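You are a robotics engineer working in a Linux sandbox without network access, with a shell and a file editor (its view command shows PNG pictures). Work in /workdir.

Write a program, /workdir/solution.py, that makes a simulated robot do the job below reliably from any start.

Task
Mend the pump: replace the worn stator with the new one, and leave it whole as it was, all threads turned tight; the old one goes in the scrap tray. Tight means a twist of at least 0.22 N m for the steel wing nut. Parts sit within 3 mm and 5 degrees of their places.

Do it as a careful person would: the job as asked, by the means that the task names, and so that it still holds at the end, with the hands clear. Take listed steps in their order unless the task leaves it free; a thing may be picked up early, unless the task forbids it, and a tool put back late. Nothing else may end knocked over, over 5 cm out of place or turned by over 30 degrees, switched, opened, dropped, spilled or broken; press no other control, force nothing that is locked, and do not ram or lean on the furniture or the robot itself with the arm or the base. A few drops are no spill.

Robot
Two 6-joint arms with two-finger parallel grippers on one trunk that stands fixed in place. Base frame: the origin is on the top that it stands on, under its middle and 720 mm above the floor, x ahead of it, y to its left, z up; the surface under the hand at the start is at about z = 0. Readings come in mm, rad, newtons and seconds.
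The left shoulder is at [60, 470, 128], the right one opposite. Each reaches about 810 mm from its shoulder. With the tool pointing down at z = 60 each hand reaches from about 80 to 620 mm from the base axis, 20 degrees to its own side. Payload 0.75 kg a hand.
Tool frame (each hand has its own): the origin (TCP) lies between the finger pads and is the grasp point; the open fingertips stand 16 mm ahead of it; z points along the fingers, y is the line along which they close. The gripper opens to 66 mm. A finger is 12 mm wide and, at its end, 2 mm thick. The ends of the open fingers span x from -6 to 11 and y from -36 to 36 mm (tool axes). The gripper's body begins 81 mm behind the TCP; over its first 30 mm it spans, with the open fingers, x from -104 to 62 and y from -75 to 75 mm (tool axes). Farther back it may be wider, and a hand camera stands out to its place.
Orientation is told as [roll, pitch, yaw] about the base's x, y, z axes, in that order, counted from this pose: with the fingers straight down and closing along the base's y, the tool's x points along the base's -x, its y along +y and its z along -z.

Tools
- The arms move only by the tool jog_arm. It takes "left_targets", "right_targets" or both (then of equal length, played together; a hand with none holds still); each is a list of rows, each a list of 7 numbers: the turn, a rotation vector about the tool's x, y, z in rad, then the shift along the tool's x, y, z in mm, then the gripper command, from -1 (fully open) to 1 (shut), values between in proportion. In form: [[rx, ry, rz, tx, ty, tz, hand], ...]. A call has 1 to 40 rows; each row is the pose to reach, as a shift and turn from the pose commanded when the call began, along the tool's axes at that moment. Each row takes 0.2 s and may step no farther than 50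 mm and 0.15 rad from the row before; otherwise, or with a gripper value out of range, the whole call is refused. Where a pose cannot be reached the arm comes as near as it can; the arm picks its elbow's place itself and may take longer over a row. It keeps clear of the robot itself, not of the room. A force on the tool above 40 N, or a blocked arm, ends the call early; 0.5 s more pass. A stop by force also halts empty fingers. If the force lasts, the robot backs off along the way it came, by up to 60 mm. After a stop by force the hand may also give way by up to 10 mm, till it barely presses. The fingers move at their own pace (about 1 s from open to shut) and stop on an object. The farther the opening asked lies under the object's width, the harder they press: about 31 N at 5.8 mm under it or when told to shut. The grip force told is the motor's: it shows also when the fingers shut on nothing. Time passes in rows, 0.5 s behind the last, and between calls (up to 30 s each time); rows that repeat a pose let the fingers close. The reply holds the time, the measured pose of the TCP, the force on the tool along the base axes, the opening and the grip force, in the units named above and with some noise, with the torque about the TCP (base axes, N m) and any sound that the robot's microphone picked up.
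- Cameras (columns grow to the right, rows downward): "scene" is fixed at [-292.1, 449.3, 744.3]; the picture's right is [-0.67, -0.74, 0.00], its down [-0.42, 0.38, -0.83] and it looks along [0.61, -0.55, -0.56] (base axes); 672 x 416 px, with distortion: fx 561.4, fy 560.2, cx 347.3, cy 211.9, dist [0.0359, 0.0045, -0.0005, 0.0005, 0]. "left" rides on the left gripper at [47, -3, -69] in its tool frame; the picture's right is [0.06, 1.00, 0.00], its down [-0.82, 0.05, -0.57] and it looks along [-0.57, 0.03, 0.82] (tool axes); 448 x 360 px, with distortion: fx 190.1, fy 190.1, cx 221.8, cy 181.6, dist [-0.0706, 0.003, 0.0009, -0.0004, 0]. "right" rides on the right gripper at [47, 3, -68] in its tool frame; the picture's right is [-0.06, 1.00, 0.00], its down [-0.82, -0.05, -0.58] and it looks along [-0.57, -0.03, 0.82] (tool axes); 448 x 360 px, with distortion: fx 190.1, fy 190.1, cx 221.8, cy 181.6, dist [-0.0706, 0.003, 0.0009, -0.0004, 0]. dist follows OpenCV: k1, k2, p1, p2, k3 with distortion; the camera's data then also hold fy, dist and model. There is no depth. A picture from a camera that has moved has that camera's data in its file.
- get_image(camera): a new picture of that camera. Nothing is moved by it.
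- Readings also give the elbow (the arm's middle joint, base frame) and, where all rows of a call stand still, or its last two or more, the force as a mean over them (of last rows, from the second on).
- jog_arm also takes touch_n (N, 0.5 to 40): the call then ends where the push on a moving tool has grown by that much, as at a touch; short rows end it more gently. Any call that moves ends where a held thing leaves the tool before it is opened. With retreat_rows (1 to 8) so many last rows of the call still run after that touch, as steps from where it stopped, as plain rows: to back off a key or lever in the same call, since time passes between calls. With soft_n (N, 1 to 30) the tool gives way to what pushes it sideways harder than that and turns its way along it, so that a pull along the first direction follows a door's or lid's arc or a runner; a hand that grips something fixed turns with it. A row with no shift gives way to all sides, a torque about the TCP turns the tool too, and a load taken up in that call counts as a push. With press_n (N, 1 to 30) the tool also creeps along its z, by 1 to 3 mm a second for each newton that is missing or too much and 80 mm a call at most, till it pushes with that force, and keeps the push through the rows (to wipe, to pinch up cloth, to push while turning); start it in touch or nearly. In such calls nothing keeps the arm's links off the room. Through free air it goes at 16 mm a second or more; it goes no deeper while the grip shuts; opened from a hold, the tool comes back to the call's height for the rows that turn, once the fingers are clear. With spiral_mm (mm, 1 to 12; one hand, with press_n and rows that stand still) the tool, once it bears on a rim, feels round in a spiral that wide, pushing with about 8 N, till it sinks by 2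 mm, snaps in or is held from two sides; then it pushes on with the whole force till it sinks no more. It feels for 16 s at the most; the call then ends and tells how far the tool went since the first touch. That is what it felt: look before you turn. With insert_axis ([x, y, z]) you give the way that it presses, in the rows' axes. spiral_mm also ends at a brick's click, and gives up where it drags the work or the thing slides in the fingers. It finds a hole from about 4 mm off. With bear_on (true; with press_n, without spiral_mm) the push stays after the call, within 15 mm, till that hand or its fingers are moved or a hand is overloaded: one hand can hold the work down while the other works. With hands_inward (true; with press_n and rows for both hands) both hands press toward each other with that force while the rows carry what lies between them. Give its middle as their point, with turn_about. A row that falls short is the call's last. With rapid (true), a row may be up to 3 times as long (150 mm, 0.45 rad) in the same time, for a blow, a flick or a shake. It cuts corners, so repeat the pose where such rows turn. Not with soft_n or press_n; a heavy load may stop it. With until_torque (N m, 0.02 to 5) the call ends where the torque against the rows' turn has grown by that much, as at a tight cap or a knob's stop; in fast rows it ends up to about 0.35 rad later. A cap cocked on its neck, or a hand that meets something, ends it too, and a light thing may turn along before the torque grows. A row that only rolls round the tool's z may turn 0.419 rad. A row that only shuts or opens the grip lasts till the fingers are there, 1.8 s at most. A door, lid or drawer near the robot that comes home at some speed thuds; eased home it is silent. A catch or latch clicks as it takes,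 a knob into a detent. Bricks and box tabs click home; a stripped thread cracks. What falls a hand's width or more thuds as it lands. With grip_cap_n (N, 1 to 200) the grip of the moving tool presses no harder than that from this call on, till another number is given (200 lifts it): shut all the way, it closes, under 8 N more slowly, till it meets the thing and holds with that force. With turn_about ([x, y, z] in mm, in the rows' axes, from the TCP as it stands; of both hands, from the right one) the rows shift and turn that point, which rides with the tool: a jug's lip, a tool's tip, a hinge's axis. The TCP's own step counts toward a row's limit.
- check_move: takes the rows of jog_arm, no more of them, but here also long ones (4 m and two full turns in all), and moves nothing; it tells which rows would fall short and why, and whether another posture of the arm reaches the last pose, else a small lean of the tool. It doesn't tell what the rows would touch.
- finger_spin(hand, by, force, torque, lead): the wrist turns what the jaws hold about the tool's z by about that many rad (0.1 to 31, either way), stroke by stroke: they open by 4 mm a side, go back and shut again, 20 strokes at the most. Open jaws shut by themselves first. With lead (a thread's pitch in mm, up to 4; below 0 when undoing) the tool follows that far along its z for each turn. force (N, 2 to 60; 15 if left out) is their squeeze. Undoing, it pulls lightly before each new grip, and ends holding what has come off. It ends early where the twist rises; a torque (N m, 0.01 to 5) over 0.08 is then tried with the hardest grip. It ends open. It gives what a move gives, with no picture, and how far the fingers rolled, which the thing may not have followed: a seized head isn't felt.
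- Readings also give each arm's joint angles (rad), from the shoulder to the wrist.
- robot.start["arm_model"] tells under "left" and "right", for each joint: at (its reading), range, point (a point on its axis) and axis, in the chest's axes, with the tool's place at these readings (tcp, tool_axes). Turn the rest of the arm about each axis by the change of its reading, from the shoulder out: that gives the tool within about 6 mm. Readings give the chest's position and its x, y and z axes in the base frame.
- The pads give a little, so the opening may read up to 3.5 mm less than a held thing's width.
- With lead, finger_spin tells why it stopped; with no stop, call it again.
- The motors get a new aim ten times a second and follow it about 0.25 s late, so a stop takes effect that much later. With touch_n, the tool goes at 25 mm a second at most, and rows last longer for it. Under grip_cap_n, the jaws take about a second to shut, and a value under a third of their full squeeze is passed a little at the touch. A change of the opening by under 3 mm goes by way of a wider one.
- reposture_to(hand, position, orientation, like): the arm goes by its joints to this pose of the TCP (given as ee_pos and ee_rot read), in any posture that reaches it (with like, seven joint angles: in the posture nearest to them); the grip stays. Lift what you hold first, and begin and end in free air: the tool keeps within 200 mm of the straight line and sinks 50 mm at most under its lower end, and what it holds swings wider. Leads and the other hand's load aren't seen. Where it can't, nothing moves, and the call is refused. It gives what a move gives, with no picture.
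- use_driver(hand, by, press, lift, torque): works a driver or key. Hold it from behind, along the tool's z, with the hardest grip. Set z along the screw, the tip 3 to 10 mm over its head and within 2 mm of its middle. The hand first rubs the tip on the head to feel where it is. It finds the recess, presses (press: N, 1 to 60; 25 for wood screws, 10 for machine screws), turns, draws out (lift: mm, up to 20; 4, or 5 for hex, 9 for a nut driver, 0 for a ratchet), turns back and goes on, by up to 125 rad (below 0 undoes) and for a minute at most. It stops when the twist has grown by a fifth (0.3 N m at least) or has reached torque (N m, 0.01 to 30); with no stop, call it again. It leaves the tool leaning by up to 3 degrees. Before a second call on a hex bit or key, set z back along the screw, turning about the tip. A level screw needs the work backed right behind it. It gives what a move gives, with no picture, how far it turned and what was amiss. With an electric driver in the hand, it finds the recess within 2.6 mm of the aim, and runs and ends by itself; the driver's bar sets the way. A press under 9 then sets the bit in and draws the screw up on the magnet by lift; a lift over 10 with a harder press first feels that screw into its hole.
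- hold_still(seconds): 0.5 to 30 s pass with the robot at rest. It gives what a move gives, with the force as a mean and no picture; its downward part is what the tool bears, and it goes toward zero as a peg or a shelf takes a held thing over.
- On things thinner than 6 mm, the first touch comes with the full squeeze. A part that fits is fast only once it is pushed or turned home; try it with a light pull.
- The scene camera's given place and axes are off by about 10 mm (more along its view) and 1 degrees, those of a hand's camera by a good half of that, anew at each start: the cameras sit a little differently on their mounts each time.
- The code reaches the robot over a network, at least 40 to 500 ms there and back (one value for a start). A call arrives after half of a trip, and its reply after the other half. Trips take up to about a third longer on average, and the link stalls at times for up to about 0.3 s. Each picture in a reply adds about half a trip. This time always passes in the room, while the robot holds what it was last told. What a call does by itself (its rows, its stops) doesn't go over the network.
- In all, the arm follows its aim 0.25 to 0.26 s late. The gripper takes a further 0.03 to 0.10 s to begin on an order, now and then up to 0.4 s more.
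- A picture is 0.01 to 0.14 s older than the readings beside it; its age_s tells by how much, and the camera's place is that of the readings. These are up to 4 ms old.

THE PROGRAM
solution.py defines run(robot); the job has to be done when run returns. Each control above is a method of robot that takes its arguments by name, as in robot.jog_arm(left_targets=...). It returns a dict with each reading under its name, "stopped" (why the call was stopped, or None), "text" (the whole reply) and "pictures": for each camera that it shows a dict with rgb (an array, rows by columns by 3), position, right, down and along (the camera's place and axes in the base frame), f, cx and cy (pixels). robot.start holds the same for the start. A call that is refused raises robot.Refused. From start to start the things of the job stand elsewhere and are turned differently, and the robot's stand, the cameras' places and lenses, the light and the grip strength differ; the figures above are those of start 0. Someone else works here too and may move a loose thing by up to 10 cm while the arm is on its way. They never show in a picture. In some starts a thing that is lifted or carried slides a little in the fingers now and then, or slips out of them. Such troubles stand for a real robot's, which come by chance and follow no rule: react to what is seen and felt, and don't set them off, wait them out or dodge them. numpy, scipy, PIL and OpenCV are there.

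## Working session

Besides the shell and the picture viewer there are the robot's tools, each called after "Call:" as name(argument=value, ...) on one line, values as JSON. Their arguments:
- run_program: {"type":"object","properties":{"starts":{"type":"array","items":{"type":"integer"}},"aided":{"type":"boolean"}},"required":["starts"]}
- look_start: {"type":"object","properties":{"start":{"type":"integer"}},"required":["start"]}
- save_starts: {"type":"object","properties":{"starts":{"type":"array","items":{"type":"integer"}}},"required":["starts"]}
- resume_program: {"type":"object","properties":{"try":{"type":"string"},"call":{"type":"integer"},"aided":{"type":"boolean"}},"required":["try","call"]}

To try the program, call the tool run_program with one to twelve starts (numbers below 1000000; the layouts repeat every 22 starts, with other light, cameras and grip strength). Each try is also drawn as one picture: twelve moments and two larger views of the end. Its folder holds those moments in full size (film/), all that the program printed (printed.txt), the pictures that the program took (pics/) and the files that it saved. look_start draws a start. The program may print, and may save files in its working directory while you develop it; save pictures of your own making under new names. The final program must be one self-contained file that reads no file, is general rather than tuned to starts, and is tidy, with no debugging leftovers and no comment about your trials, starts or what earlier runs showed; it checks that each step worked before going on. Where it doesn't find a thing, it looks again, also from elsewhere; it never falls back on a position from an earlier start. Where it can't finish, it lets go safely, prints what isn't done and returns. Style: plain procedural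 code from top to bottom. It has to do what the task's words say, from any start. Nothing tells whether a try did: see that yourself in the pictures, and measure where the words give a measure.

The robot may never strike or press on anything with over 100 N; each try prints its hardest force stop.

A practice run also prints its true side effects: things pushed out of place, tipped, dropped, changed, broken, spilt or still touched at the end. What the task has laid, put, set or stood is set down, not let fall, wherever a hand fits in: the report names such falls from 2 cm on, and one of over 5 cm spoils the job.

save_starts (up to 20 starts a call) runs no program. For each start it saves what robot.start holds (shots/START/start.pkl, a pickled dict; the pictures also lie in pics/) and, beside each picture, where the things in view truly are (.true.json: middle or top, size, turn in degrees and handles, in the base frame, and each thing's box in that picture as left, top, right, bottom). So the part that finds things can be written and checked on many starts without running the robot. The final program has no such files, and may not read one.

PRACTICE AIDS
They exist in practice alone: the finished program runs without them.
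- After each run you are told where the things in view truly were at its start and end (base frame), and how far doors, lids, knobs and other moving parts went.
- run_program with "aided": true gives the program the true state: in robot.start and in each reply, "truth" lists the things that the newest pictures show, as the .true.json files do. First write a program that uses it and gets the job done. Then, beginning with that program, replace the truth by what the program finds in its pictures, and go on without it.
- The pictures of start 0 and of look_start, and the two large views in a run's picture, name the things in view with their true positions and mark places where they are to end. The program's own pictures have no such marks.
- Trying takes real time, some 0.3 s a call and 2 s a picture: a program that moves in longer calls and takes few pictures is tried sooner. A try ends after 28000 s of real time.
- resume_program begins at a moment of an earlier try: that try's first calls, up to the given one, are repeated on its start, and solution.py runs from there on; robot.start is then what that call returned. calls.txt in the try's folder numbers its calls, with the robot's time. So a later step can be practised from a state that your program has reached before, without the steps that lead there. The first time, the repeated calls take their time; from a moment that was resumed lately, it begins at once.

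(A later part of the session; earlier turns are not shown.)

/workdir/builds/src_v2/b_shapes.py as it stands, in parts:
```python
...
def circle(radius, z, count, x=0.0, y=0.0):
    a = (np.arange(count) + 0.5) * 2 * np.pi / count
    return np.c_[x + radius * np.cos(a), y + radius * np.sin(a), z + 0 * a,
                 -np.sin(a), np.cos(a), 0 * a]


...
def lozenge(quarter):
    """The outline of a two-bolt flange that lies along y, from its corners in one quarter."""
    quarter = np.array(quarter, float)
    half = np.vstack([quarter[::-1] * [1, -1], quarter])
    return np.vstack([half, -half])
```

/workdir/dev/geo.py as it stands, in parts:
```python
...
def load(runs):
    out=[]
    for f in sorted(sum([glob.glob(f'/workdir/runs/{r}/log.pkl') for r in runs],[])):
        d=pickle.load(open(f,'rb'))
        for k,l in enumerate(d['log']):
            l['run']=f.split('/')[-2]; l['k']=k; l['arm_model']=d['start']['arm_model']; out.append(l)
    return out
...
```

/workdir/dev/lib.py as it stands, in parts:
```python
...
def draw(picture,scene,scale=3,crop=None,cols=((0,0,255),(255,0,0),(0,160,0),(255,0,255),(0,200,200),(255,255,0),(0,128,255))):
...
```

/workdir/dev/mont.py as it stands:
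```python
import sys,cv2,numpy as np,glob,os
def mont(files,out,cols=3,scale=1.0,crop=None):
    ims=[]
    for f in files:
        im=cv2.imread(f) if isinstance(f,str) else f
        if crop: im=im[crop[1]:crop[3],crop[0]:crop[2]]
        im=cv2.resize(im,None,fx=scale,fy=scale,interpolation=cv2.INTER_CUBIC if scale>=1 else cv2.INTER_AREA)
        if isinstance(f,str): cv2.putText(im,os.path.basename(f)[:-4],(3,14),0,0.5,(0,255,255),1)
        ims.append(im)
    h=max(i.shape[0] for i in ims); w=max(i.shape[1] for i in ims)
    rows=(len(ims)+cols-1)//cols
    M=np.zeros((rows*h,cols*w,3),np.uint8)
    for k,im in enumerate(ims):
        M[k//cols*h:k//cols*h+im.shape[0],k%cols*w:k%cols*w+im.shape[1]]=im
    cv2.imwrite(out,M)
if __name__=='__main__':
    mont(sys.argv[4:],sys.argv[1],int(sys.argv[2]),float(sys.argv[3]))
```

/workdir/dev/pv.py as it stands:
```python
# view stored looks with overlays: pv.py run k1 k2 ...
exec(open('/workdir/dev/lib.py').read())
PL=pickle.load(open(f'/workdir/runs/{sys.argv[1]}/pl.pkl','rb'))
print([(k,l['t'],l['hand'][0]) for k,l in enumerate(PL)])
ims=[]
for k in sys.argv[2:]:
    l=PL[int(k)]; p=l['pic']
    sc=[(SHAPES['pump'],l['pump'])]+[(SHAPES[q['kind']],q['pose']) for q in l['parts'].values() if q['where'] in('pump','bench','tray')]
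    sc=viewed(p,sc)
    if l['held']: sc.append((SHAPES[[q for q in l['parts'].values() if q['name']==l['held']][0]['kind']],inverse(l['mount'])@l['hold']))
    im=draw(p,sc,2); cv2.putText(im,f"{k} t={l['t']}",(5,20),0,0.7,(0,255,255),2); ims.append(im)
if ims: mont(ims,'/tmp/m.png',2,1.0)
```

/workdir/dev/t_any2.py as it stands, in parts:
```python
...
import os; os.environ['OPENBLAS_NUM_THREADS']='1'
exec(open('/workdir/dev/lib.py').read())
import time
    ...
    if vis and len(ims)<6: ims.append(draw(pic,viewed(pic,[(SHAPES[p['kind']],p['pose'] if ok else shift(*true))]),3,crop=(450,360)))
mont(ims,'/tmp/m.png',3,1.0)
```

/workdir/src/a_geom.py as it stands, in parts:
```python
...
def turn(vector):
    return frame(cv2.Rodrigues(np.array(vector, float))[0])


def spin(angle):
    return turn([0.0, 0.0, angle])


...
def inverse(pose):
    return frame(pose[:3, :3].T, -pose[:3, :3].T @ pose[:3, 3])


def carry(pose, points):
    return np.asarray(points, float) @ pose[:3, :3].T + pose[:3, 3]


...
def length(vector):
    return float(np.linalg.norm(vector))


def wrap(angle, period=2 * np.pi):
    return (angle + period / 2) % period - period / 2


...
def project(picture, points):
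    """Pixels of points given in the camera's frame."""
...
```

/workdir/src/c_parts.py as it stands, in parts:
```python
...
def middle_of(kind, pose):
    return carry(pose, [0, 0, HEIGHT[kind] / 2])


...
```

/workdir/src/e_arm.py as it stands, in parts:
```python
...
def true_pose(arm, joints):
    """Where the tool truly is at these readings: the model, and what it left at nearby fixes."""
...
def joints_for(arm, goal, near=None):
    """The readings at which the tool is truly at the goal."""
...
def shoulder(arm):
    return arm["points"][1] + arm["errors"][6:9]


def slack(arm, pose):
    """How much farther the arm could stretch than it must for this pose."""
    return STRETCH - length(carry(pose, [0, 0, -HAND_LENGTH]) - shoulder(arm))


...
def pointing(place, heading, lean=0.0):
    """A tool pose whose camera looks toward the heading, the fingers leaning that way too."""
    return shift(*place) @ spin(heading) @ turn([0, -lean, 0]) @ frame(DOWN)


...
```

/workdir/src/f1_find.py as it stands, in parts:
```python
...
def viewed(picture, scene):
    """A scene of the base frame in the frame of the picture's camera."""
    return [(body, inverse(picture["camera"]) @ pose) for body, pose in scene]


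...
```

```bash
cd /workdir; sed -n '/CHAOS/,$p' runs/028_start133/trace.txt | grep -v "lower\|look \|arrived" | cut -c1-260 | head -70
```

```text
!! CHAOS left wing nut [357.6 79.8 164.1]
!! SOUND heard: thud
   empty opening 0.00
!! LOST left wing nut time 177.70 tool [357.4 80.0 183.4] new stator [244, 181, 36] yaw -68 tilt 0; pump seal ring [277, -50, 122] yaw -90 tilt 0; pump outlet flange [277, -50, 154] yaw -90 tilt 0; steel wing nut [440, 154, 13] yaw -146 tilt 48; steel wing nut
    travel left [357.3 80.5 227.9] [345.0 95.8 200.0] head -51.90 room 97.04 slack 46.47
    recognise left wing nut 6 0.61 [432.8 156.6 0.0] [-25.0 0.0]
!! FOUND left wing nut bench [432.8 156.6 11.5] tilt 0.00 new stator [244, 181, 36] yaw -68 tilt 0; pump seal ring [277, -50, 122] yaw -90 tilt 0; pump outlet flange [277, -50, 154] yaw -90 tilt 0; steel wing nut [440, 154, 13] yaw -146 tilt 48; steel wing nut
    grasp left wing nut left [-90.0 0.0] room 73.65 wrist [1.2 1.3]
    travel left [346.4 95.3 196.4] [346.4 95.3 196.4] [432.5 156.0 120.0] [432.5 156.0 69.1] head -115.03 room 28.72 slack 80.04
    recognise left wing nut 1 0.37 [433.2 156.2 0.1] [-23.1 0.0]
    recognise left wing nut 3 0.50 [435.4 160.1 0.0] [-38.8 0.0]
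!! MISSING left wing nut [432.8 156.6 0.0] new stator [244, 181, 36] yaw -68 tilt 0; pump seal ring [277, -50, 122] yaw -90 tilt 0; pump outlet flange [277, -50, 154] yaw -90 tilt 0; steel wing nut [440, 154, 13] yaw -146 tilt 48; steel wing nut [277, -112, 15
    recognise left wing nut 30 0.52 [435.5 159.8 0.0] [-35.7 0.1]
    travel left [432.4 156.2 77.0] [432.4 156.2 120.0] [417.4 169.3 200.0] [417.4 169.3 200.0] head -39.53 room 36.18 slack 49.14
    recognise left wing nut 30 0.51 [331.2 46.2 -0.1] [23.9 0.0]
    travel left [417.1 169.4 194.1] [415.4 146.8 200.0] head 29.27 room 153.70 slack 38.14
    recognise left wing nut 30 0.56 [432.1 158.3 0.0] [-38.1 0.0]
    travel left [415.9 150.1 202.2] [439.1 175.6 200.0] head -108.24 room 156.82 slack 38.14
    recognise left wing nut 30 0.64 [434.5 160.1 0.0] [-37.0 0.1]
!! FOUND left wing nut bench [434.5 160.1 11.5] tilt 0.00 new stator [244, 181, 36] yaw -68 tilt 0; pump seal ring [277, -50, 122] yaw -90 tilt 0; pump outlet flange [277, -50, 154] yaw -90 tilt 0; steel wing nut [440, 154, 13] yaw -146 tilt 48; steel wing nut
    grasp left wing nut left [-90.0 0.0] room 90.29 wrist [1.2 1.5]
    travel left [438.8 175.0 201.3] [438.8 175.0 201.3] [434.1 159.6 120.0] [434.1 159.6 69.1] head -127.01 room 28.71 slack 82.10
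    recognise left wing nut 1 0.52 [435.2 159.7 0.0] [-37.5 0.1]
    recognise left wing nut 3 0.52 [435.3 159.6 0.0] [-37.3 0.0]
!! MISSING left wing nut [434.5 160.1 0.0] new stator [244, 181, 36] yaw -68 tilt 0; pump seal ring [277, -50, 122] yaw -90 tilt 0; pump outlet flange [277, -50, 154] yaw -90 tilt 0; steel wing nut [440, 154, 13] yaw -146 tilt 48; steel wing nut [277, -112, 15
    recognise left wing nut 21 0.55 [335.1 44.4 8.1] [-164.6 90.1]
    travel left [438.0 160.8 76.8] [438.0 160.8 120.0] [418.9 172.6 200.0] [418.9 172.6 200.0] head -38.97 room 35.79 slack 50.36
    recognise left wing nut 29 0.51 [333.9 49.4 7.9] [-146.6 89.8]
    travel left [419.4 173.5 195.2] [417.1 150.1 200.0] head 29.80 room 154.57 slack 38.99
    recognise left wing nut 24 0.55 [442.9 167.3 -0.0] [-72.4 0.0]
    travel left [418.9 151.4 202.4] [440.5 179.1 200.0] head -107.71 room 159.44 slack 38.99
    recognise left wing nut 28 0.66 [310.6 49.3 7.7] [-27.7 90.3]
!! FOUND left wing nut bench [320.8 43.9 7.7] tilt 90.27 new stator [244, 181, 36] yaw -68 tilt 0; pump seal ring [277, -50, 122] yaw -90 tilt 0; pump outlet flange [277, -50, 154] yaw -90 tilt 0; steel wing nut [440, 154, 13] yaw -146 tilt 48; steel wing nut 
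    grasp left wing nut left [0.0 0.0] room -13.84 wrist [1.2 -0.5]
    travel left [441.0 180.1 199.1] [328.3 40.0 62.1] head -27.68 room -11.83 slack 66.28
    recognise left wing nut 1 0.26 [310.7 49.7 7.6] [-27.1 90.2]
    recognise left wing nut 1 0.40 [310.5 42.4 7.7] [-29.6 90.2]
!! MISSING left wing nut [310.6 49.3 7.7] new stator [244, 181, 36] yaw -68 tilt 0; pump seal ring [277, -50, 122] yaw -90 tilt 0; pump outlet flange [277, -50, 154] yaw -90 tilt 0; steel wing nut [440, 154, 13] yaw -146 tilt 48; steel wing nut [277, -112, 151
    recognise left wing nut 5 0.54 [333.4 50.2 7.9] [-112.5 90.2]
    travel left [337.1 45.7 71.7] [337.1 45.7 190.0] [300.1 66.3 200.0] [300.1 66.3 200.0] head -58.21 room -7.60 slack 49.42
    recognise left wing nut 0 0.00 False False
    travel left [303.2 65.8 193.2] [303.2 65.8 225.0] [290.9 45.6 225.0] [290.9 45.6 200.0] head 10.53 room 32.79 slack 38.10
    recognise left wing nut 7 0.55 [294.9 51.9 -0.0] [90.7 0.0]
    travel left [294.7 45.5 189.8] [294.7 45.5 225.0] [322.6 65.3 225.0] [322.6 65.3 200.0] head -126.98 room 24.16 slack 37.98
    recognise left wing nut 11 0.58 [261.2 161.8 8.1] [132.9 90.3]
    travel left [324.8 63.2 192.2] [266.8 34.2 200.0] head -63.54 room 39.04 slack 39.16
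    recognise left wing nut 5 0.47 [216.0 29.2 -0.0] [0.8 0.0]
    travel left [269.8 35.3 192.2] [269.8 35.3 225.0] [365.3 58.2 223.3] [365.3 58.2 200.0] head -52.59 room 38.25 slack 11.04
    recognise left wing nut 11 0.58 [335.0 33.6 -0.0] [8.0 0.1]
    travel left [366.4 57.6 191.5] [262.4 152.9 200.0] head -56.22 room 54.33 slack 128.51
    recognise left wing nut 25 0.52 [279.5 187.9 7.9] [-168.6 90.2]
    travel left [265.6 153.3 196.4] [379.1 152.3 200.0] head -44.04 room 104.79 slack 64.63
    recognise left wing nut 22 0.52 [326.2 46.7 -0.0] [39.9 0.0]
    travel left [375.1 153.8 201.7] [230.1 300.0 298.0] head -68.75 room 126.19 slack 152.56
    travel right [230.5 -300.2 302.7] [258.0 -138.4 200.0] head 60.18 room 34.12 slack 129.27
    recognise left wing nut 9 0.59 [357.8 -153.2 7.7] [-70.6 90.2]
    travel right [258.8 -141.2 205.4] [229.7 -300.0 298.0] head 68.75 room 39.60 slack 161.53
    travel left [231.0 299.2 301.8] [151.2 33.5 200.0] head -76.82 room 53.88 slack 72.89
    recognise left wing nut 18 0.50 [213.1 27.4 7.9] [26.8 90.0]
    travel left [152.0 37.4 199.5] [230.1 300.0 298.0] head -68.75 room 54.32 slack 153.04
    travel right [229.9 -298.9 303.0] [384.5 -116.4 200.0] head 48.15 room 55.27 slack 50.92
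    recognise left wing nut 19 0.63 [340.2 -184.3 -0.0] [-22.7 0.0]
!! FOUND left wing nut bench [340.2 -184.3 11.5] tilt 0.00 new stator [244, 181, 36] yaw -68 tilt 0; pump seal ring [277, -50, 122] yaw -90 tilt 0; pump outlet flange [275, -52, 156] yaw -90 tilt 6; steel wing nut [440, 154, 13] yaw -146 tilt 48; steel wing nu
    grasp left wing nut right [90.0 0.0] room 0.00 wrist [1.0 -0.4]
    travel right [381.7 -117.2 203.4] [381.7 -117.2 203.4] [340.5 -183.7 120.0] [340.5 -183.7 69.1] head 67.29 room 1.31 slack 177.12
    recognise left wing nut 1 0.47 [340.8 -183.8 0.0] [-20.0 0.0]
    recognise left wing nut 3 0.56 [333.9 -190.6 0.0] [-28.9 0.0]
!! MISSING left wing nut [340.2 -184.3 -0.0] new stator [244, 181, 36] yaw -68 tilt 0; pump seal ring [277, -50, 122] yaw -90 tilt 0; pump outlet flange [275, -52, 156] yaw -90 tilt 6; steel wing nut [440, 154, 13] yaw -146 tilt 48; steel wing nut [277, -112, 
    recognise left wing nut 28 0.59 [328.7 -199.9 0.0] [-29.1 0.0]
    travel right [341.3 -180.0 78.6] [341.3 -180.0 120.0] [326.4 -198.7 200.0] [326.4 -198.7 200.0] head 46.29 room 0.29 slack 134.99
```

```bash
cd /workdir; sed -n '/CHAOS/,$p' runs/028_start127/trace.txt | cut -c1-150 | sed -n '9,40p'; echo; echo ==130; grep -n "^!!\|^STEP\|grasp \|shut\|at grip\|parking\|after set" runs/028_start130/trace.txt | cut -c1-330 | head -70
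```

```text
!! FOUND outlet flange bench [115.1 -328.7 22.9] tilt 103.81 new stator [202, 159, 36] yaw -111 tilt 0; pump seal ring [277, -50, 122] yaw -90 tilt 0;
    grasp outlet flange right [0.0 -25.8] room 5.02 wrist [0.9 1.0]
    travel right [96.7 -251.1 256.4] [96.7 -251.1 256.4] [126.6 -343.3 120.0] [126.6 -343.3 97.6] head -51.87 room 46.30 slack 398.15
      arrived None [1.3 1.1 6.9] aim-read [-1.3 -1.1 -1.9] droop 0.00
    look right too little of the pump
    recognise outlet flange 1 0.77 [99.0 -309.9 29.7] [-50.3 104.5]
      lower [1.3 14.7] F [0.5 0.6 1.1] borne -0.70
      lower [0.3 8.7] F [-0.6 1.3 2.1] borne 0.65
      lower [0.4 8.5] F [0.5 0.5 1.2] borne -0.60
      lower [0.5 8.4] F [0.5 -0.4 0.9] borne -0.90
      lower [0.6 8.3] F [-0.5 0.6 1.0] borne -0.80
      lower [0.6 8.2] F [0.7 0.1 0.3] borne -1.50
      lower [0.8 7.9] F [-0.2 -0.6 1.8] borne 0.00
      lower [0.9 7.9] F [-0.6 1.2 0.9] borne -0.90
      lower [1.0 7.8] F [0.0 0.2 0.9] borne -0.90
      lower [0.4 7.8] F [1.9 0.9 0.7] borne -1.10
      lower [0.5 7.8] F [1.0 -0.1 0.7] borne -1.10
      lower [0.6 7.7] F [1.1 1.3 0.8] borne -1.00
      lower [0.6 7.6] F [0.1 0.6 0.4] borne -1.40
      lower [0.7 7.5] F [1.0 -0.2 -0.7] borne -2.50
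      lower [0.8 7.5] F [1.3 0.1 -1.0] borne -2.80
      lower [0.8 7.4] F [1.0 -0.2 -2.0] borne -3.80
      lower [0.9 7.4] F [0.8 0.3 0.4] borne -1.40
      lower [0.9 7.4] F [1.2 -1.5 0.2] borne -1.60
      lower [0.9 7.4] F [1.2 -0.7 -0.4] borne -2.20
      lower [1.0 7.4] F [0.8 0.0 -0.7] borne -2.50
      lower [1.0 7.3] F [-0.1 -1.2 -1.0] borne -2.80
      lower [1.6 6.7] F [1.1 0.2 -1.6] borne -3.40
      lower [1.6 6.7] F [0.4 -0.5 -1.1] borne -2.90
      lower [1.8 7.0] F [-0.3 0.0 -1.1] borne -2.90
      lower [1.1 7.2] F [0.9 0.6 -0.6] borne -2.40
      lower [1.0 7.5] F [-0.6 -0.8 -0.3] borne -2.10

==130
33:STEP 1 transfer left wing nut time 62.70
34:    grasp left wing nut left [-90.0 0.0] room 4.11 wrist [1.6 0.4]
48:    at grip -0.72 1.34 -0.53 T[277, 12] foot 140 yaw -90 tilt 0
49:    shut 14.80 14.30 T[277, 12] foot 140 yaw -90 tilt 0
55:    grasp left wing nut left [-90.0 0.0] room 4.09 wrist [1.6 -1.5]
72:    at grip -1.09 0.37 -2.11 T[277, 12] foot 141 yaw -157 tilt 0
73:    shut 14.90 14.30 T[277, 12] foot 141 yaw -157 tilt 0
95:    parking 129.84 [360.9 94.0 0.0] [30.7 0.0] wrist [1.1 -0.3]
109:   after set_down True left wing nut [362.9 93.7 0.2] 0.00 T[360, 94] foot 0 yaw -60 tilt 0
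110:STEP 2 transfer right wing nut time 214.20
111:    grasp right wing nut right [90.0 0.0] room 4.11 wrist [1.4 -0.6]
130:    at grip -0.72 -0.97 -0.66 T[277, -112] foot 140 yaw -90 tilt 0
131:    shut 14.90 14.30 T[277, -112] foot 140 yaw -90 tilt 0
155:    parking 131.46 [147.7 -124.7 0.0] [-179.3 0.0] wrist [0.9 -0.7]
170:   after set_down True right wing nut [147.9 -125.2 0.1] 0.00 T[145, -122] foot 0 yaw -89 tilt 0
171:STEP 3 transfer outlet flange time 352.40
172:    grasp outlet flange right [0.0 0.0] room 24.00 wrist [1.5 1.1]
188:    at grip -0.04 -0.57 0.72 T[277, -50] foot 128 yaw -90 tilt 0
189:    shut 31.30 31.20 T[277, -51] foot 128 yaw -90 tilt 0
192:    parking 122.50 [112.8 -209.2 0.0] [60.7 0.0] wrist [0.9 0.3]
206:   after set_down True outlet flange [113.1 -211.2 0.5] 0.00 T[109, -208] foot 0 yaw -30 tilt 0
207:STEP 4 transfer seal ring time 400.30
208:    grasp seal ring right [60.0 0.0] room 8.90 wrist [1.4 0.0]
224:    at grip -0.63 0.31 -3.61 T[277, -50] foot 116 yaw -90 tilt 0
231:    at grip -1.30 -0.55 -0.52 T[277, -50] foot 116 yaw -90 tilt 0
232:    shut 51.00 50.80 T[278, -51] foot 116 yaw -90 tilt 0
235:    parking 121.14 [146.1 -4.8 0.0] [30.7 0.0] wrist [1.1 -0.2]
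237:!! SOUND heard: thud
238:!! STOPPED stopped in row 14 (right hand): the held thing left the tool; the commanded pose is now the measured one
240:!! LOST seal ring time 441.00 tool [148.9 -2.7 146.1] new stator [168, 158, 36] yaw -126 tilt 0; pump seal ring [161, -9, 6] yaw -65 tilt 0; pump outlet flange [109, -208, 26] yaw -30 tilt 0; steel wing nut [360, 94, 12] yaw -60 tilt 0; steel wing nut [145, -122, 12] yaw -89 tilt 0; worn stator [277, -50, 80] yaw -90 tilt 0;
245:!! FOUND seal ring bench [163.3 -11.2 6.0] tilt 0.00 new stator [168, 158, 36] yaw -126 tilt 0; pump seal ring [161, -9, 6] yaw -65 tilt 0; pump outlet flange [109, -208, 26] yaw -30 tilt 0; steel wing nut [360, 94, 12] yaw -60 tilt 0; steel wing nut [145, -122, 12] yaw -89 tilt 0; worn stator [277, -50, 80] yaw -90 tilt 0; 
246:    grasp seal ring right [90.0 0.0] room 13.33 wrist [1.1 -0.2]
263:    at grip 0.20 -0.38 0.11 T[161, -9] foot 0 yaw -65 tilt 0
264:    shut 50.70 50.80 T[162, -9] foot 0 yaw -65 tilt 0
267:    parking 120.43 [146.0 7.2 0.0] [0.7 0.0] wrist [1.2 -0.2]
283:   after set_down True seal ring [145.2 6.5 0.3] 0.00 T[144, 9] foot 0 yaw -65 tilt 0
284:STEP 5 transfer worn stator time 492.20
285:    grasp worn stator right [60.0 0.0] room 17.65 wrist [1.4 0.0]
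305:    at grip 0.22 0.58 0.96 T[277, -50] foot 44 yaw -90 tilt 0
306:    shut 51.40 51.00 T[277, -50] foot 44 yaw -90 tilt 0
309:    parking 111.08 [423.0 -73.2 0.0] [120.7 0.0] wrist [1.4 -2.3]
312:!! CHAOS worn stator [418.3 -67.1 168.8]
313:!! SOUND heard: thud
315:!! LOST worn stator time 538.80 tool [416.6 -74.2 234.1] new stator [168, 158, 36] yaw -126 tilt 0; pump seal ring [144, 9, 6] yaw -65 tilt 0; pump outlet flange [109, -208, 26] yaw -30 tilt 0; steel wing nut [270, 200, 7] yaw -157 tilt 117; steel wing nut [145, -122, 12] yaw -89 tilt 0; worn stator [385, 213, 26] yaw 14 til
328:!! FOUND worn stator bench [372.4 -9.9 28.1] tilt 86.39 new stator [168, 158, 36] yaw -126 tilt 0; pump seal ring [144, 9, 6] yaw -65 tilt 0; pump outlet flange [109, -208, 26] yaw -30 tilt 0; steel wing nut [270, 200, 7] yaw -157 tilt 117; steel wing nut [145, -122, 12] yaw -89 tilt 0; worn stator [385, 213, 26] yaw 14 tilt
329:    grasp worn stator right [0.0 0.0] room -0.49 wrist [1.4 1.0]
351:    at grip -0.81 0.37 -2.17 T[385, 213] foot -7 yaw 14 tilt 90
352:    shut 0.00 51.00 T[385, 213] foot -7 yaw 14 tilt 90
355:    grasp worn stator right [0.0 0.0] room -0.41 wrist [1.4 1.0]
371:    at grip -1.71 -1.32 0.72 T[385, 213] foot -7 yaw 14 tilt 90
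372:    shut 0.00 51.00 T[385, 213] foot -7 yaw 14 tilt 90
375:    grasp worn stator right [0.0 0.0] room -0.38 wrist [1.4 1.0]
392:    at grip 1.86 -0.89 -0.61 T[385, 213] foot -7 yaw 14 tilt 90
393:    shut 0.00 51.00 T[385, 213] foot -7 yaw 14 tilt 90
396:    grasp worn stator right [0.0 0.0] room -1.06 wrist [1.4 1.0]
413:    at grip -1.24 -0.31 -2.20 T[385, 213] foot -7 yaw 14 tilt 90
414:    shut 0.20 51.00 T[385, 213] foot -7 yaw 14 tilt 90
417:    grasp worn stator right [0.0 0.0] room -0.75 wrist [1.4 1.0]
434:    at grip -1.15 -0.30 0.45 T[385, 213] foot -7 yaw 14 tilt 90
435:    shut 0.10 51.00 T[385, 213] foot -7 yaw 14 tilt 90
438:    grasp worn stator right [0.0 0.0] room -0.46 wrist [1.4 1.0]
455:    at grip -0.52 -0.05 0.75 T[385, 213] foot -7 yaw 14 tilt 90
456:    shut 0.00 51.00 T[385, 213] foot -7 yaw 14 tilt 90
459:    grasp worn stator right [0.0 0.0] room -0.95 wrist [1.4 1.0]
476:    at grip -0.58 -0.70 -0.06 T[385, 213] foot -7 yaw 14 tilt 90
477:    shut 0.00 51.00 T[385, 213] foot -7 yaw 14 tilt 90
480:    grasp worn stator right [0.0 0.0] room -0.82 wrist [1.4 1.0]
496:    at grip -0.41 -1.94 -0.42 T[385, 213] foot -7 yaw 14 tilt 90
497:    shut 0.00 51.00 T[385, 213] foot -7 yaw 14 tilt 90
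500:    grasp worn stator right [0.0 0.0] room -0.71 wrist [1.4 1.0]
```

```bash
cd /workdir; sed -n '315,350p' runs/028_start130/trace.txt | grep -v "lower" | cut -c1-140; python3 dev/pv.py 028_start130 | tr ')' '\n' | awk -F'[(,]' '{printf "%s:%s ", $3,$4}' | cut -c1-900; echo; grep -n "recognise new" runs/028_start1{18,25,28,29,31,32,26,34}/trace.txt | awk -F: '$2<36' | cut -c1-140
```

```text
!! LOST worn stator time 538.80 tool [416.6 -74.2 234.1] new stator [168, 158, 36] yaw -126 tilt 0; pump seal ring [144, 9, 6] yaw -65 tilt 
    travel right [417.2 -72.2 247.9] [417.2 -72.2 247.9] [405.1 -159.5 190.0] [385.0 -104.7 250.0] [385.0 -104.7 250.0] head 48.91 room 115.
      arrived None [1.1 -4.6 10.8] aim-read [-1.0 4.6 -5.9] droop 0.00
    look right False 0.86 [-0.1 -0.0 -0.1] [-0.4 0.4 -0.6]
    recognise worn stator 12 0.47 [412.3 -116.3 25.8] [-179.4 87.8]
    travel right [384.6 -109.4 261.0] [410.9 -126.6 250.0] head 83.29 room 116.63 slack 11.17
      arrived None [-2.2 0.9 8.9] aim-read [2.2 -0.9 -4.0] droop 0.00
    look right False 0.88 [-0.1 -0.1 0.0] [-0.8 0.4 -0.2]
    recognise worn stator 6 0.35 [332.2 -124.9 0.0] [-0.0 0.1]
    travel right [407.9 -126.2 258.7] [359.8 -82.1 250.0] head 14.55 room 111.59 slack 11.04
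      arrived None [1.8 -4.0 9.6] aim-read [-1.7 3.9 -4.7] droop 0.00
    look right False 0.86 [0.1 0.0 0.1] [0.4 -0.3 0.2]
    recognise worn stator 17 0.65 [336.5 -10.5 25.8] [1.1 86.4]
!! FOUND worn stator bench [372.4 -9.9 28.1] tilt 86.39 new stator [168, 158, 36] yaw -126 tilt 0; pump seal ring [144, 9, 6] yaw -65 tilt 0
    grasp worn stator right [0.0 0.0] room -0.49 wrist [1.4 1.0]
    travel right [361.4 -85.9 260.8] [361.4 -85.9 260.8] [375.4 -9.8 120.0] [375.4 -9.8 102.7] head 1.08 room 24.39 slack 12.06
      arrived None [2.7 2.1 1.4] aim-read [-2.8 -2.1 3.4] droop 0.00
    look right too little of the pump
    recognise worn stator 1 0.65 [337.6 -11.8 25.8] [0.8 88.5]
    look right too little of the pump
    recognise worn stator 1 0.65 [336.9 -11.2 25.8] [0.6 86.4]
 25.4: 'r' 1: 32.8 2: 38.0 3: 41.3 4: 47.4 5: 52.4 6: 57.7 7: 62.7 8: 66.8 9: 70.0 10: 90.4 11: 94.0 12: 97.4 13: 188.8 14: 202.3 15: 214.2 16: 224.0 17: 231.8 18: 327.1 19: 338.5 20: 352.4 21: 361.2 22: 365.8 23: 377.4 24: 387.9 25: 400.3 26: 407.2 27: 410.3 28: 432.9 29: 448.0 30: 453.3 31: 461.0 32: 471.7 33: 477.5 34: 492.2 35: 498.6 36: 505.4 37: 524.2 38: 549.0 39: 559.3 40: 568.9 41: 578.6 42: 589.4 43: 604.8 44: 637.1 45: 641.0 46: 656.3 47: 686.6 48: 690.8 49: 707.2 50: 739.7 51: 744.9 52: 760.4 53: 792.8 54: 798.4 55: 814.0 56: 846.4 57: 850.7 58: 867.3 59: 899.6 60: 904.7 61: 920.0 62: 952.5 63: 956.9 64: 972.5 65: 1005.1 66: 1010.3 67: 1027.0 68: 1059.3 69: 1064.8 70: 1079.9 71: 1112.4 72: 1116.9 73: 1132.7 74: 1165.1 75: 1170.3 76: 1184.7 : 

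runs/028_start118/trace.txt:7:    recognise new stator 5 0.96 [200.0 159.7 25.8] [175.1 90.3]
runs/028_start125/trace.txt:7:    recognise new stator 5 0.87 [329.1 214.3 25.5] [169.0 89.3]
runs/028_start128/trace.txt:7:    recognise new stator 5 0.91 [234.7 221.9 26.4] [171.8 90.2]
runs/028_start129/trace.txt:7:    recognise new stator 10 0.81 [291.4 203.3 26.1] [-14.6 89.8]
runs/028_start131/trace.txt:7:    recognise new stator 10 0.48 [549.8 -401.9 0.1] [0.0 0.1]
runs/028_start131/trace.txt:12:    recognise new stator 5 0.81 [161.4 166.6 25.7] [24.6 90.7]
runs/028_start132/trace.txt:7:    recognise new stator 5 0.73 [375.2 200.1 25.7] [71.7 90.5]
runs/028_start126/trace.txt:7:    recognise new stator 5 0.76 [546.5 -419.9 26.0] [77.0 89.0]
runs/028_start134/trace.txt:7:    recognise new stator 5 0.95 [186.3 153.3 25.8] [176.6 90.2]
```

```bash
cd /workdir; cat > /tmp/v.py <<'E'
exec(open('/workdir/dev/lib.py').read())
ims=[]
for run,k,key in (('028_start118',0,'new'),('028_start126',0,'new'),('028_start134',0,'new'),('028_start130',40,'worn'),('028_start130',42,'worn'),('028_start132',0,'new')):
    PL=pickle.load(open(f'/workdir/runs/{run}/pl.pkl','rb')); e=PL[k]; p=e['pic']; q=PL[k+1]['parts'][key]
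    im=draw(p,viewed(p,[(SHAPES[q['kind']],q['pose'])]),2); 
    c=project(p,carry(inverse(p['camera']),[middle_of(q['kind'],q['pose'])]))[0]*2
    x0=int(np.clip(c[0]-200,0,896-400)); y0=int(np.clip(c[1]-170,0,720-340)); im=im[y0:y0+340,x0:x0+400].copy()
    cv2.putText(im,f'{run} {k}',(5,20),0,0.6,(0,255,255),2); ims.append(im)
mont(ims,'/tmp/m.png',3,1.0)
E
python3 /tmp/v.py
```

```text
(no output)
```

View /tmp/m.png

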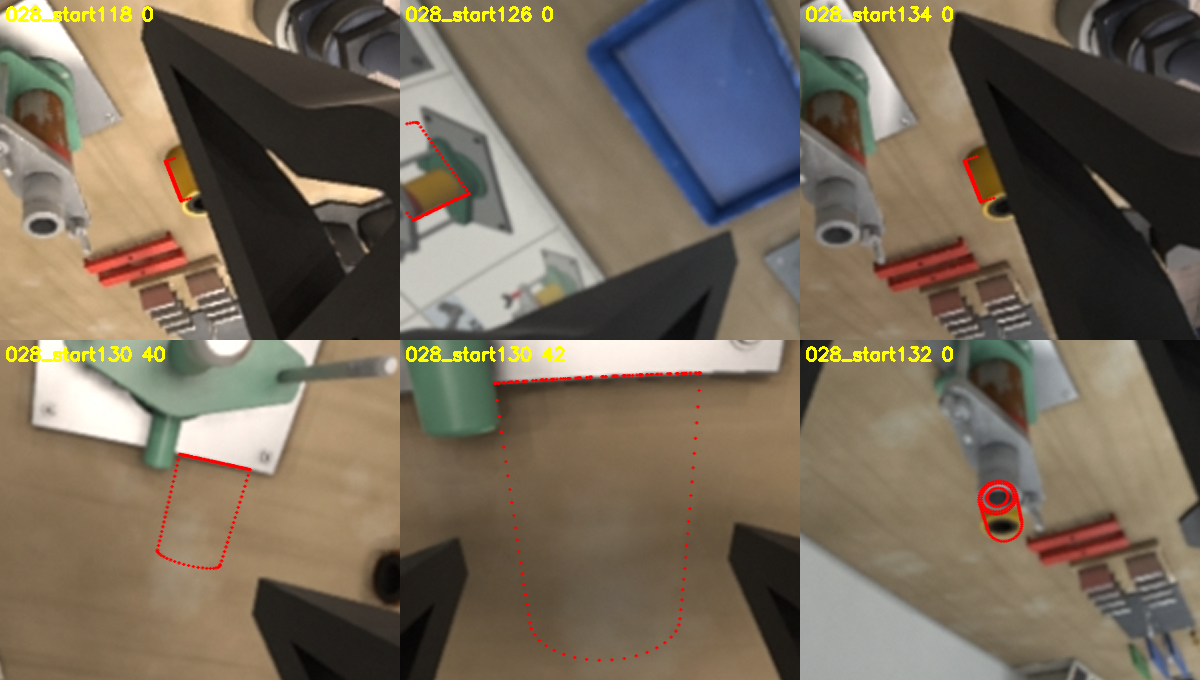

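```bash
cd /workdir; sed -n '/CHAOS/,$p' runs/028_start127/trace.txt | cut -c1-120 | sed -n '58,72p;108,122p;150,166p'; python3 - <<'E'
import pickle,numpy as np
d=pickle.load(open('/workdir/shots/0/start.pkl','rb')); print(np.array(d['arm_model']['right']['range']).round(2).tolist(), np.array(d['arm_model']['right']['point']).round(0).tolist())
E
grep -n "short\|reach\|robot itself" runs/028_start127/calls.txt | head -5; sed -n '215,222p' runs/028_start127/calls.txt | cut -c1-250
```

```text
      lower [1.3 8.2] F [2.5 1.3 -1.5] borne -3.30
      lower [1.3 8.2] F [-0.1 0.9 -0.2] borne -2.00
    look right too little of the pump
    recognise outlet flange 1 0.72 [99.1 -310.1 29.8] [-50.4 104.6]
      lower [1.2 59.6] F [0.2 0.0 0.6] borne 0.80
      lower [2.2 58.9] F [-0.2 -0.8 0.5] borne 0.70
      lower [1.8 59.1] F [1.4 0.5 -0.6] borne -0.40
      lower [1.9 59.1] F [0.9 0.5 -0.5] borne -0.30
      lower [1.9 59.0] F [1.2 -0.8 -0.6] borne -0.40
      lower [1.9 59.0] F [1.0 -0.8 0.1] borne 0.30
      lower [2.0 59.0] F [0.6 -0.4 0.2] borne 0.40
      lower [2.0 58.9] F [0.6 -0.3 -0.2] borne 0.00
      lower [2.1 58.9] F [0.3 0.0 0.0] borne 0.20
      lower [2.1 58.9] F [1.6 -0.4 0.8] borne 1.00
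      lower [2.2 59.1] F [1.5 -0.3 -1.4] borne -1.20
    look right too little of the pump
    recognise outlet flange 30 0.75 [98.9 -310.2 28.8] [-49.4 104.3]
    grasp outlet flange right [180.0 14.3] room 5.66 wrist [0.9 -1.7]
    travel right [125.4 -342.8 106.3] [125.4 -342.8 120.0] [122.3 -337.5 120.0] [122.3 -337.5 100.7] head 130.57 room 46
      arrived None [9.4 5.7 50.0] aim-read [-9.3 -5.5 -44.8] droop 0.00
    look right False 0.79 [-0.1 0.1 0.1] [0.9 0.4 1.3]
    recognise outlet flange 1 0.77 [98.1 -308.9 29.4] [-49.9 104.3]
      lower [1.2 72.6] F [0.0 0.7 0.3] borne -0.60
      lower [2.3 73.0] F [0.2 -1.3 0.4] borne -0.50
      lower [2.8 72.9] F [0.3 0.1 -0.1] borne -1.00
      lower [2.6 72.9] F [-0.1 -0.2 0.0] borne -0.90
      lower [2.6 72.9] F [-1.5 -0.5 -0.2] borne -1.10
      lower [1.5 73.0] F [0.6 -1.0 -0.4] borne -1.30
      lower [1.5 73.0] F [0.0 -0.2 0.2] borne -0.70
      lower [1.6 73.0] F [-0.3 0.1 -0.2] borne -1.10
      lower [2.2 73.2] F [-1.0 0.0 0.1] borne -0.80
      lower [2.2 73.3] F [-1.7 0.6 0.5] borne -0.40
      lower [1.6 73.7] F [-0.3 1.1 -0.1] borne -1.00
      lower [2.1 73.5] F [0.1 -0.2 0.5] borne -0.40
      lower [2.1 73.5] F [0.6 0.2 -0.5] borne -1.40
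      lower [2.1 73.5] F [-0.1 0.0 0.3] borne -0.60
      lower [1.9 73.5] F [-0.9 -0.5 0.1] borne -0.80
      lower [2.5 72.8] F [0.0 -1.2 0.7] borne -0.20
      lower [1.8 73.0] F [-0.5 -0.8 0.2] borne -0.70
      lower [1.5 73.0] F [-0.5 0.3 0.4] borne -0.50
    look right too little of the pump
    recognise outlet flange 1 0.80 [97.9 -310.0 30.4] [-50.0 104.2]
      lower [0.9 124.6] F [0.9 0.5 0.0] borne -0.40
      lower [2.4 125.5] F [-0.1 2.1 0.4] borne 0.00
      lower [2.6 125.5] F [-0.4 -0.8 -0.1] borne -0.50
      lower [2.6 125.5] F [-0.1 0.3 -0.2] borne -0.60
      lower [2.4 125.5] F [-0.8 -0.4 0.6] borne 0.20
[[-3.05, 3.05], [-1.82, 1.22], [0.0, 0.0], [0.03, 3.11], [-3.05, 3.05], [-1.83, 2.2], [-3.05, 3.05]] [[60.0, -470.0, -48.0], [60.0, -470.0, 0.0], [60.0, -470.0, 0.0], [120.0, -368.0, 282.0], [210.0, -215.0, 375.0], [254.0, -139.0, 422.0], [253.0, -140.0, 317.0]]
215 406.8 s jog_arm
216 407.9 s jog_arm
217 408.9 s jog_arm
218 409.9 s jog_arm
219 410.9 s jog_arm
220 411.9 s jog_arm
221 412.9 s jog_arm
222 414.0 s jog_arm
```

```bash
cd /workdir; echo ==134; sed -n '/CHAOS/,$p' runs/028_start134/trace.txt | grep  "^!!\|^STEP\|grasp \|shut\|at grip\|parking\|after set\|recognise" | sed 's/pump seal ring.*; worn/; worn/' | cut -c1-230 | head -50
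```

```text
==134
!! CHAOS worn stator [284.7 -154.9 199.2]
!! SOUND heard: thud
!! LOST worn stator time 433.40 tool [285.9 -153.4 269.3] new stator [167, 153, 36] yaw -101 tilt 0; pump outlet flange [423, -99, 26] yaw -120 tilt 0; steel wing nut [361, 95, 12] yaw -60 tilt 0; steel wing nut [148, -124, 12] ya
    recognise worn stator 5 0.70 [289.9 -119.6 25.9] [-179.7 89.0]
!! FOUND worn stator bench [253.9 -119.8 26.5] tilt 89.04 new stator [167, 153, 36] yaw -101 tilt 0; pump outlet flange [423, -99, 26] yaw -120 tilt 0; steel wing nut [361, 95, 12] yaw -60 tilt 0; steel wing nut [148, -124, 12] ya
    grasp worn stator right [180.0 0.0] room -15.09 wrist [1.0 1.1]
    recognise worn stator 1 0.78 [286.5 -116.0 25.8] [-179.4 91.4]
    recognise worn stator 1 0.75 [285.8 -115.5 25.8] [-179.3 94.0]
    at grip 1.30 0.73 59.94 T[349, -313] foot -8 yaw 9 tilt 90
    recognise worn stator 4 0.38 [382.4 -188.5 -0.0] [0.0 0.0]
    grasp worn stator right [0.0 0.0] room -16.19 wrist [1.0 -2.1]
    recognise worn stator 1 0.43 [285.0 -112.9 25.7] [-179.2 94.5]
    recognise worn stator 1 0.47 [297.0 -112.9 25.6] [-179.0 95.5]
!! MISSING worn stator [285.8 -115.5 25.8] new stator [167, 153, 36] yaw -101 tilt 0; ; worn stator [349, -313, 29] yaw 9 tilt 90; scrap tray [314, -301, 20] yaw -54 tilt 0
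    recognise worn stator 13 0.92 [192.9 -25.9 25.8] [-100.2 89.9]
    grasp worn stator right [180.0 14.3] room -4.14 wrist [0.7 -0.2]
    recognise worn stator 1 0.07 [192.5 -26.0 26.0] [-100.3 89.7]
    recognise worn stator 1 0.13 [184.3 -36.8 25.7] [-99.8 90.4]
!! MISSING worn stator [192.9 -25.9 25.8] new stator [167, 153, 36] yaw -101 tilt 0; ; worn stator [349, -313, 29] yaw 9 tilt 90; scrap tray [314, -301, 20] yaw -54 tilt 0
    recognise worn stator 7 0.54 [142.1 112.9 25.8] [-172.2 89.8]
    recognise worn stator 4 0.26 [165.6 104.2 0.0] [-0.0 0.0]
    recognise worn stator 3 0.34 [177.9 108.6 0.1] [0.0 0.1]
    recognise worn stator 7 0.29 [215.1 6.0 -0.0] [-0.0 0.1]
    recognise worn stator 9 0.48 [156.9 142.7 0.0] [-0.0 0.1]
    recognise worn stator 6 0.61 [215.5 -4.7 25.8] [-179.3 85.4]
!! FOUND worn stator bench [179.7 -5.1 28.7] tilt 85.37 new stator [167, 153, 36] yaw -101 tilt 0; ; worn stator [349, -313, 29] yaw 9 tilt 90; scrap tray [314, -301, 20] yaw -54 tilt 0
    grasp worn stator right [0.0 -14.3] room -0.17 wrist [1.1 -1.6]
    recognise worn stator 1 0.24 [211.7 -4.0 25.8] [-179.5 86.4]
    recognise worn stator 1 0.22 [211.3 5.9 25.8] [-178.4 85.9]
!! MISSING worn stator [215.5 -4.7 25.8] new stator [167, 153, 36] yaw -101 tilt 0; ; worn stator [349, -313, 29] yaw 9 tilt 90; scrap tray [314, -301, 20] yaw -54 tilt 0
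    recognise worn stator 6 0.24 [167.1 114.5 -0.0] [0.0 0.0]
    recognise worn stator 5 0.35 [168.7 110.2 0.0] [0.0 0.1]
    recognise worn stator 6 0.40 [142.5 138.5 25.8] [-147.1 89.6]
    recognise worn stator 7 0.55 [291.8 45.3 26.0] [90.4 87.7]
    recognise worn stator 6 0.32 [363.1 -93.2 -0.0] [-0.0 0.0]
    recognise worn stator 10 0.57 [155.8 143.4 -0.0] [0.0 0.0]
    recognise worn stator 3 0.27 [232.5 -119.1 0.0] [0.0 0.1]
    recognise worn stator 5 0.38 [247.4 -217.9 25.7] [94.5 89.8]
    recognise worn stator 14 0.84 [162.9 152.7 -0.4] [0.0 0.0]
!! FOUND worn stator bench [162.9 152.7 35.6] tilt 0.00 new stator [167, 153, 36] yaw -101 tilt 0; ; worn stator [349, -313, 29] yaw 9 tilt 90; scrap tray [314, -301, 20] yaw -54 tilt 0
    grasp worn stator left [285.0 16.0] room 85.85 wrist [0.7 0.1]
    recognise worn stator 1 0.91 [163.2 151.9 -0.2] [0.0 0.2]
    recognise worn stator 1 0.91 [163.1 152.2 -0.1] [0.0 0.2]
    at grip -0.50 0.14 0.32 T[349, -313] foot -8 yaw 9 tilt 90
    shut 51.60 51.00 T[349, -313] foot -8 yaw 9 tilt 90
    parking 123.44 [117.5 -36.9 0.0] [-29.5 0.0] wrist [0.9 0.5]
    recognise worn stator 1 0.91 [118.5 -37.0 -0.8] [-29.2 0.4]
   after set_down True worn stator [118.5 -37.0 -0.8] 0.00 T[349, -313] foot -8 yaw 9 tilt 90
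    grasp worn stator right [105.0 0.0] room 21.77 wrist [1.2 0.1]
    recognise worn stator 1 0.90 [118.8 -36.3 -0.5] [-29.2 0.2]
```

```bash
cd /workdir; cat > /tmp/h.py <<'E'
exec(open('/workdir/dev/lib.py').read())
from scipy.spatial import ConvexHull
def hull(kind):
    if kind=='nut':
        w=np.array([[8.9,4],[19.9,13.5],[19.9,20.4],[17.1,22.6],[11,22.6]])
        P=np.vstack([circle(7.95,0,72)[:,:3],circle(7.95,11.35,72)[:,:3]]+[[x,s*a,b] for a,b in w for s in(-1,1) for x in(-1.95,1.95)]); com=np.array([0,0,10.])
    else:
        pl=lozenge([(26.0,4.3),(9.5,71.4),(4.3,75.7)]); P=np.vstack([np.c_[pl,0*pl[:,0]],np.c_[pl,0*pl[:,0]+12],circle(15.9,51,72)[:,:3]]); com=np.array([0,0,11.])
    return P,com
for kind in('nut','flange'):
    P,com=hull(kind); rng=np.random.default_rng(0); res={}
    for _ in range(1500):
        n=rng.normal(size=3); n/=length(n)   # up direction in the part's frame; descend the height of the centre of mass
        h=lambda n:-((P-com)@n).min(); st=0.05
        while st>2e-3:
            c=n+st*rng.normal(size=(40,3)); c/=np.linalg.norm(c,axis=1)[:,None]; hs=-((P-com)@c.T).min(axis=0)
            if hs.min()<h(n)-1e-9: n=c[hs.argmin()]
            else: st/=2
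        # attitude = turn([0,tilt,0])@spin(yaw):  up in part frame = (-sin t cos y, sin t sin y, cos t)
        t=np.arccos(n[2]); y=wrap(np.arctan2(n[1],-n[0]),np.pi) if 0.1<t<3.04 else 0
        k=(round(t/0.1)*0.1,round(abs(y)/0.15)*0.15); res.setdefault(k,[]).append((t,abs(y),h(n)))
    for k,v in sorted(res.items(),key=lambda e:-len(e[1]))[:8]: print(kind,len(v)/15,'%',np.mean(v,axis=0))
job=pickle.load(open('/workdir/runs/028_start127/state_3.pkl','rb')); arm=job['arms'][1]
for place,h,l in (([126.6,-343.3,30],-51.9,-25.8),([126.6,-343.3,90],-51.9,-25.8),([122.3,-337.5,30],130.6,14.3),([122.3,-337.5,150],130.6,14.3),([97,-197,30],60,0),([122.3,-337.5,30],60,-37),([122.3,-337.5,30],60,0)):
    T=pointing(place,np.radians(h),np.radians(l)); q=joints_for(arm,T); print(place,h,l,q,'miss',gap(true_pose(arm,q),T)[3:],'slack %.0f'%slack(arm,T),'wrist r %.0f'%length((carry(T,[0,0,-200])-shoulder(arm))[:2]))
E
python3 /tmp/h.py
```

```text
nut 35.4 % [1.57 0.26 7.94]
nut 28.6 % [2.06 0.   7.65]
nut 16.466666666666665 % [1.57 0.15 7.94]
nut 10.733333333333333 % [ 0.  0. 10.]
nut 4.533333333333333 % [ 3.14  0.   12.6 ]
nut 2.533333333333333 % [ 0.85  1.56 12.58]
nut 1.2666666666666666 % [1.57 0.   7.94]
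nut 0.2 % [ 0.85  1.38 12.58]
flange 32.93333333333333 % [ 0.    0.   11.02]
flange 32.86666666666667 % [ 1.83  0.24 25.65]
flange 30.0 % [ 1.82  0.   25.42]
flange 2.8 % [ 3.14  0.   40.01]
flange 0.6666666666666666 % [ 1.57  0.24 26.28]
flange 0.4 % [ 1.57  0.   26.  ]
flange 0.26666666666666666 % [ 2.56  1.52 42.19]
flange 0.06666666666666667 % [ 1.83  0.18 25.71]
[126.6, -343.3, 30] -51.9 -25.8 [ 0.48 -0.43  2.81  0.55  0.93  0.97] miss [-0.  0. -0.] slack 442 wrist r 134
[126.6, -343.3, 90] -51.9 -25.8 [ 0.48 -0.64  2.68  0.46  1.23  1.16] miss [-0.  0. -0.] slack 404 wrist r 134
[122.3, -337.5, 30] 130.6 14.3 [ 0.82 -0.49  2.79  0.32  0.84 -1.72] miss [-0.  0. -0.] slack 433 wrist r 135
[122.3, -337.5, 150] 130.6 14.3 [ 0.82 -0.75  2.48  0.23  1.39 -1.54] miss [0. 0. 0.] slack 345 wrist r 135
[97, -197, 30] 60 0 [ 1.45 -0.    2.31 -0.02  0.84  0.37] miss [-0.  0. -0.] slack 302 wrist r 278
[122.3, -337.5, 30] 60 -37 [1.11 0.08 2.39 0.02 1.32 0.01] miss [ 0. -0. -0.] slack 322 wrist r 269
[122.3, -337.5, 30] 60 0 [ 1.15 -0.45  2.74 -0.02  0.86  0.08] miss [ 0. -0.  0.] slack 418 wrist r 149
```

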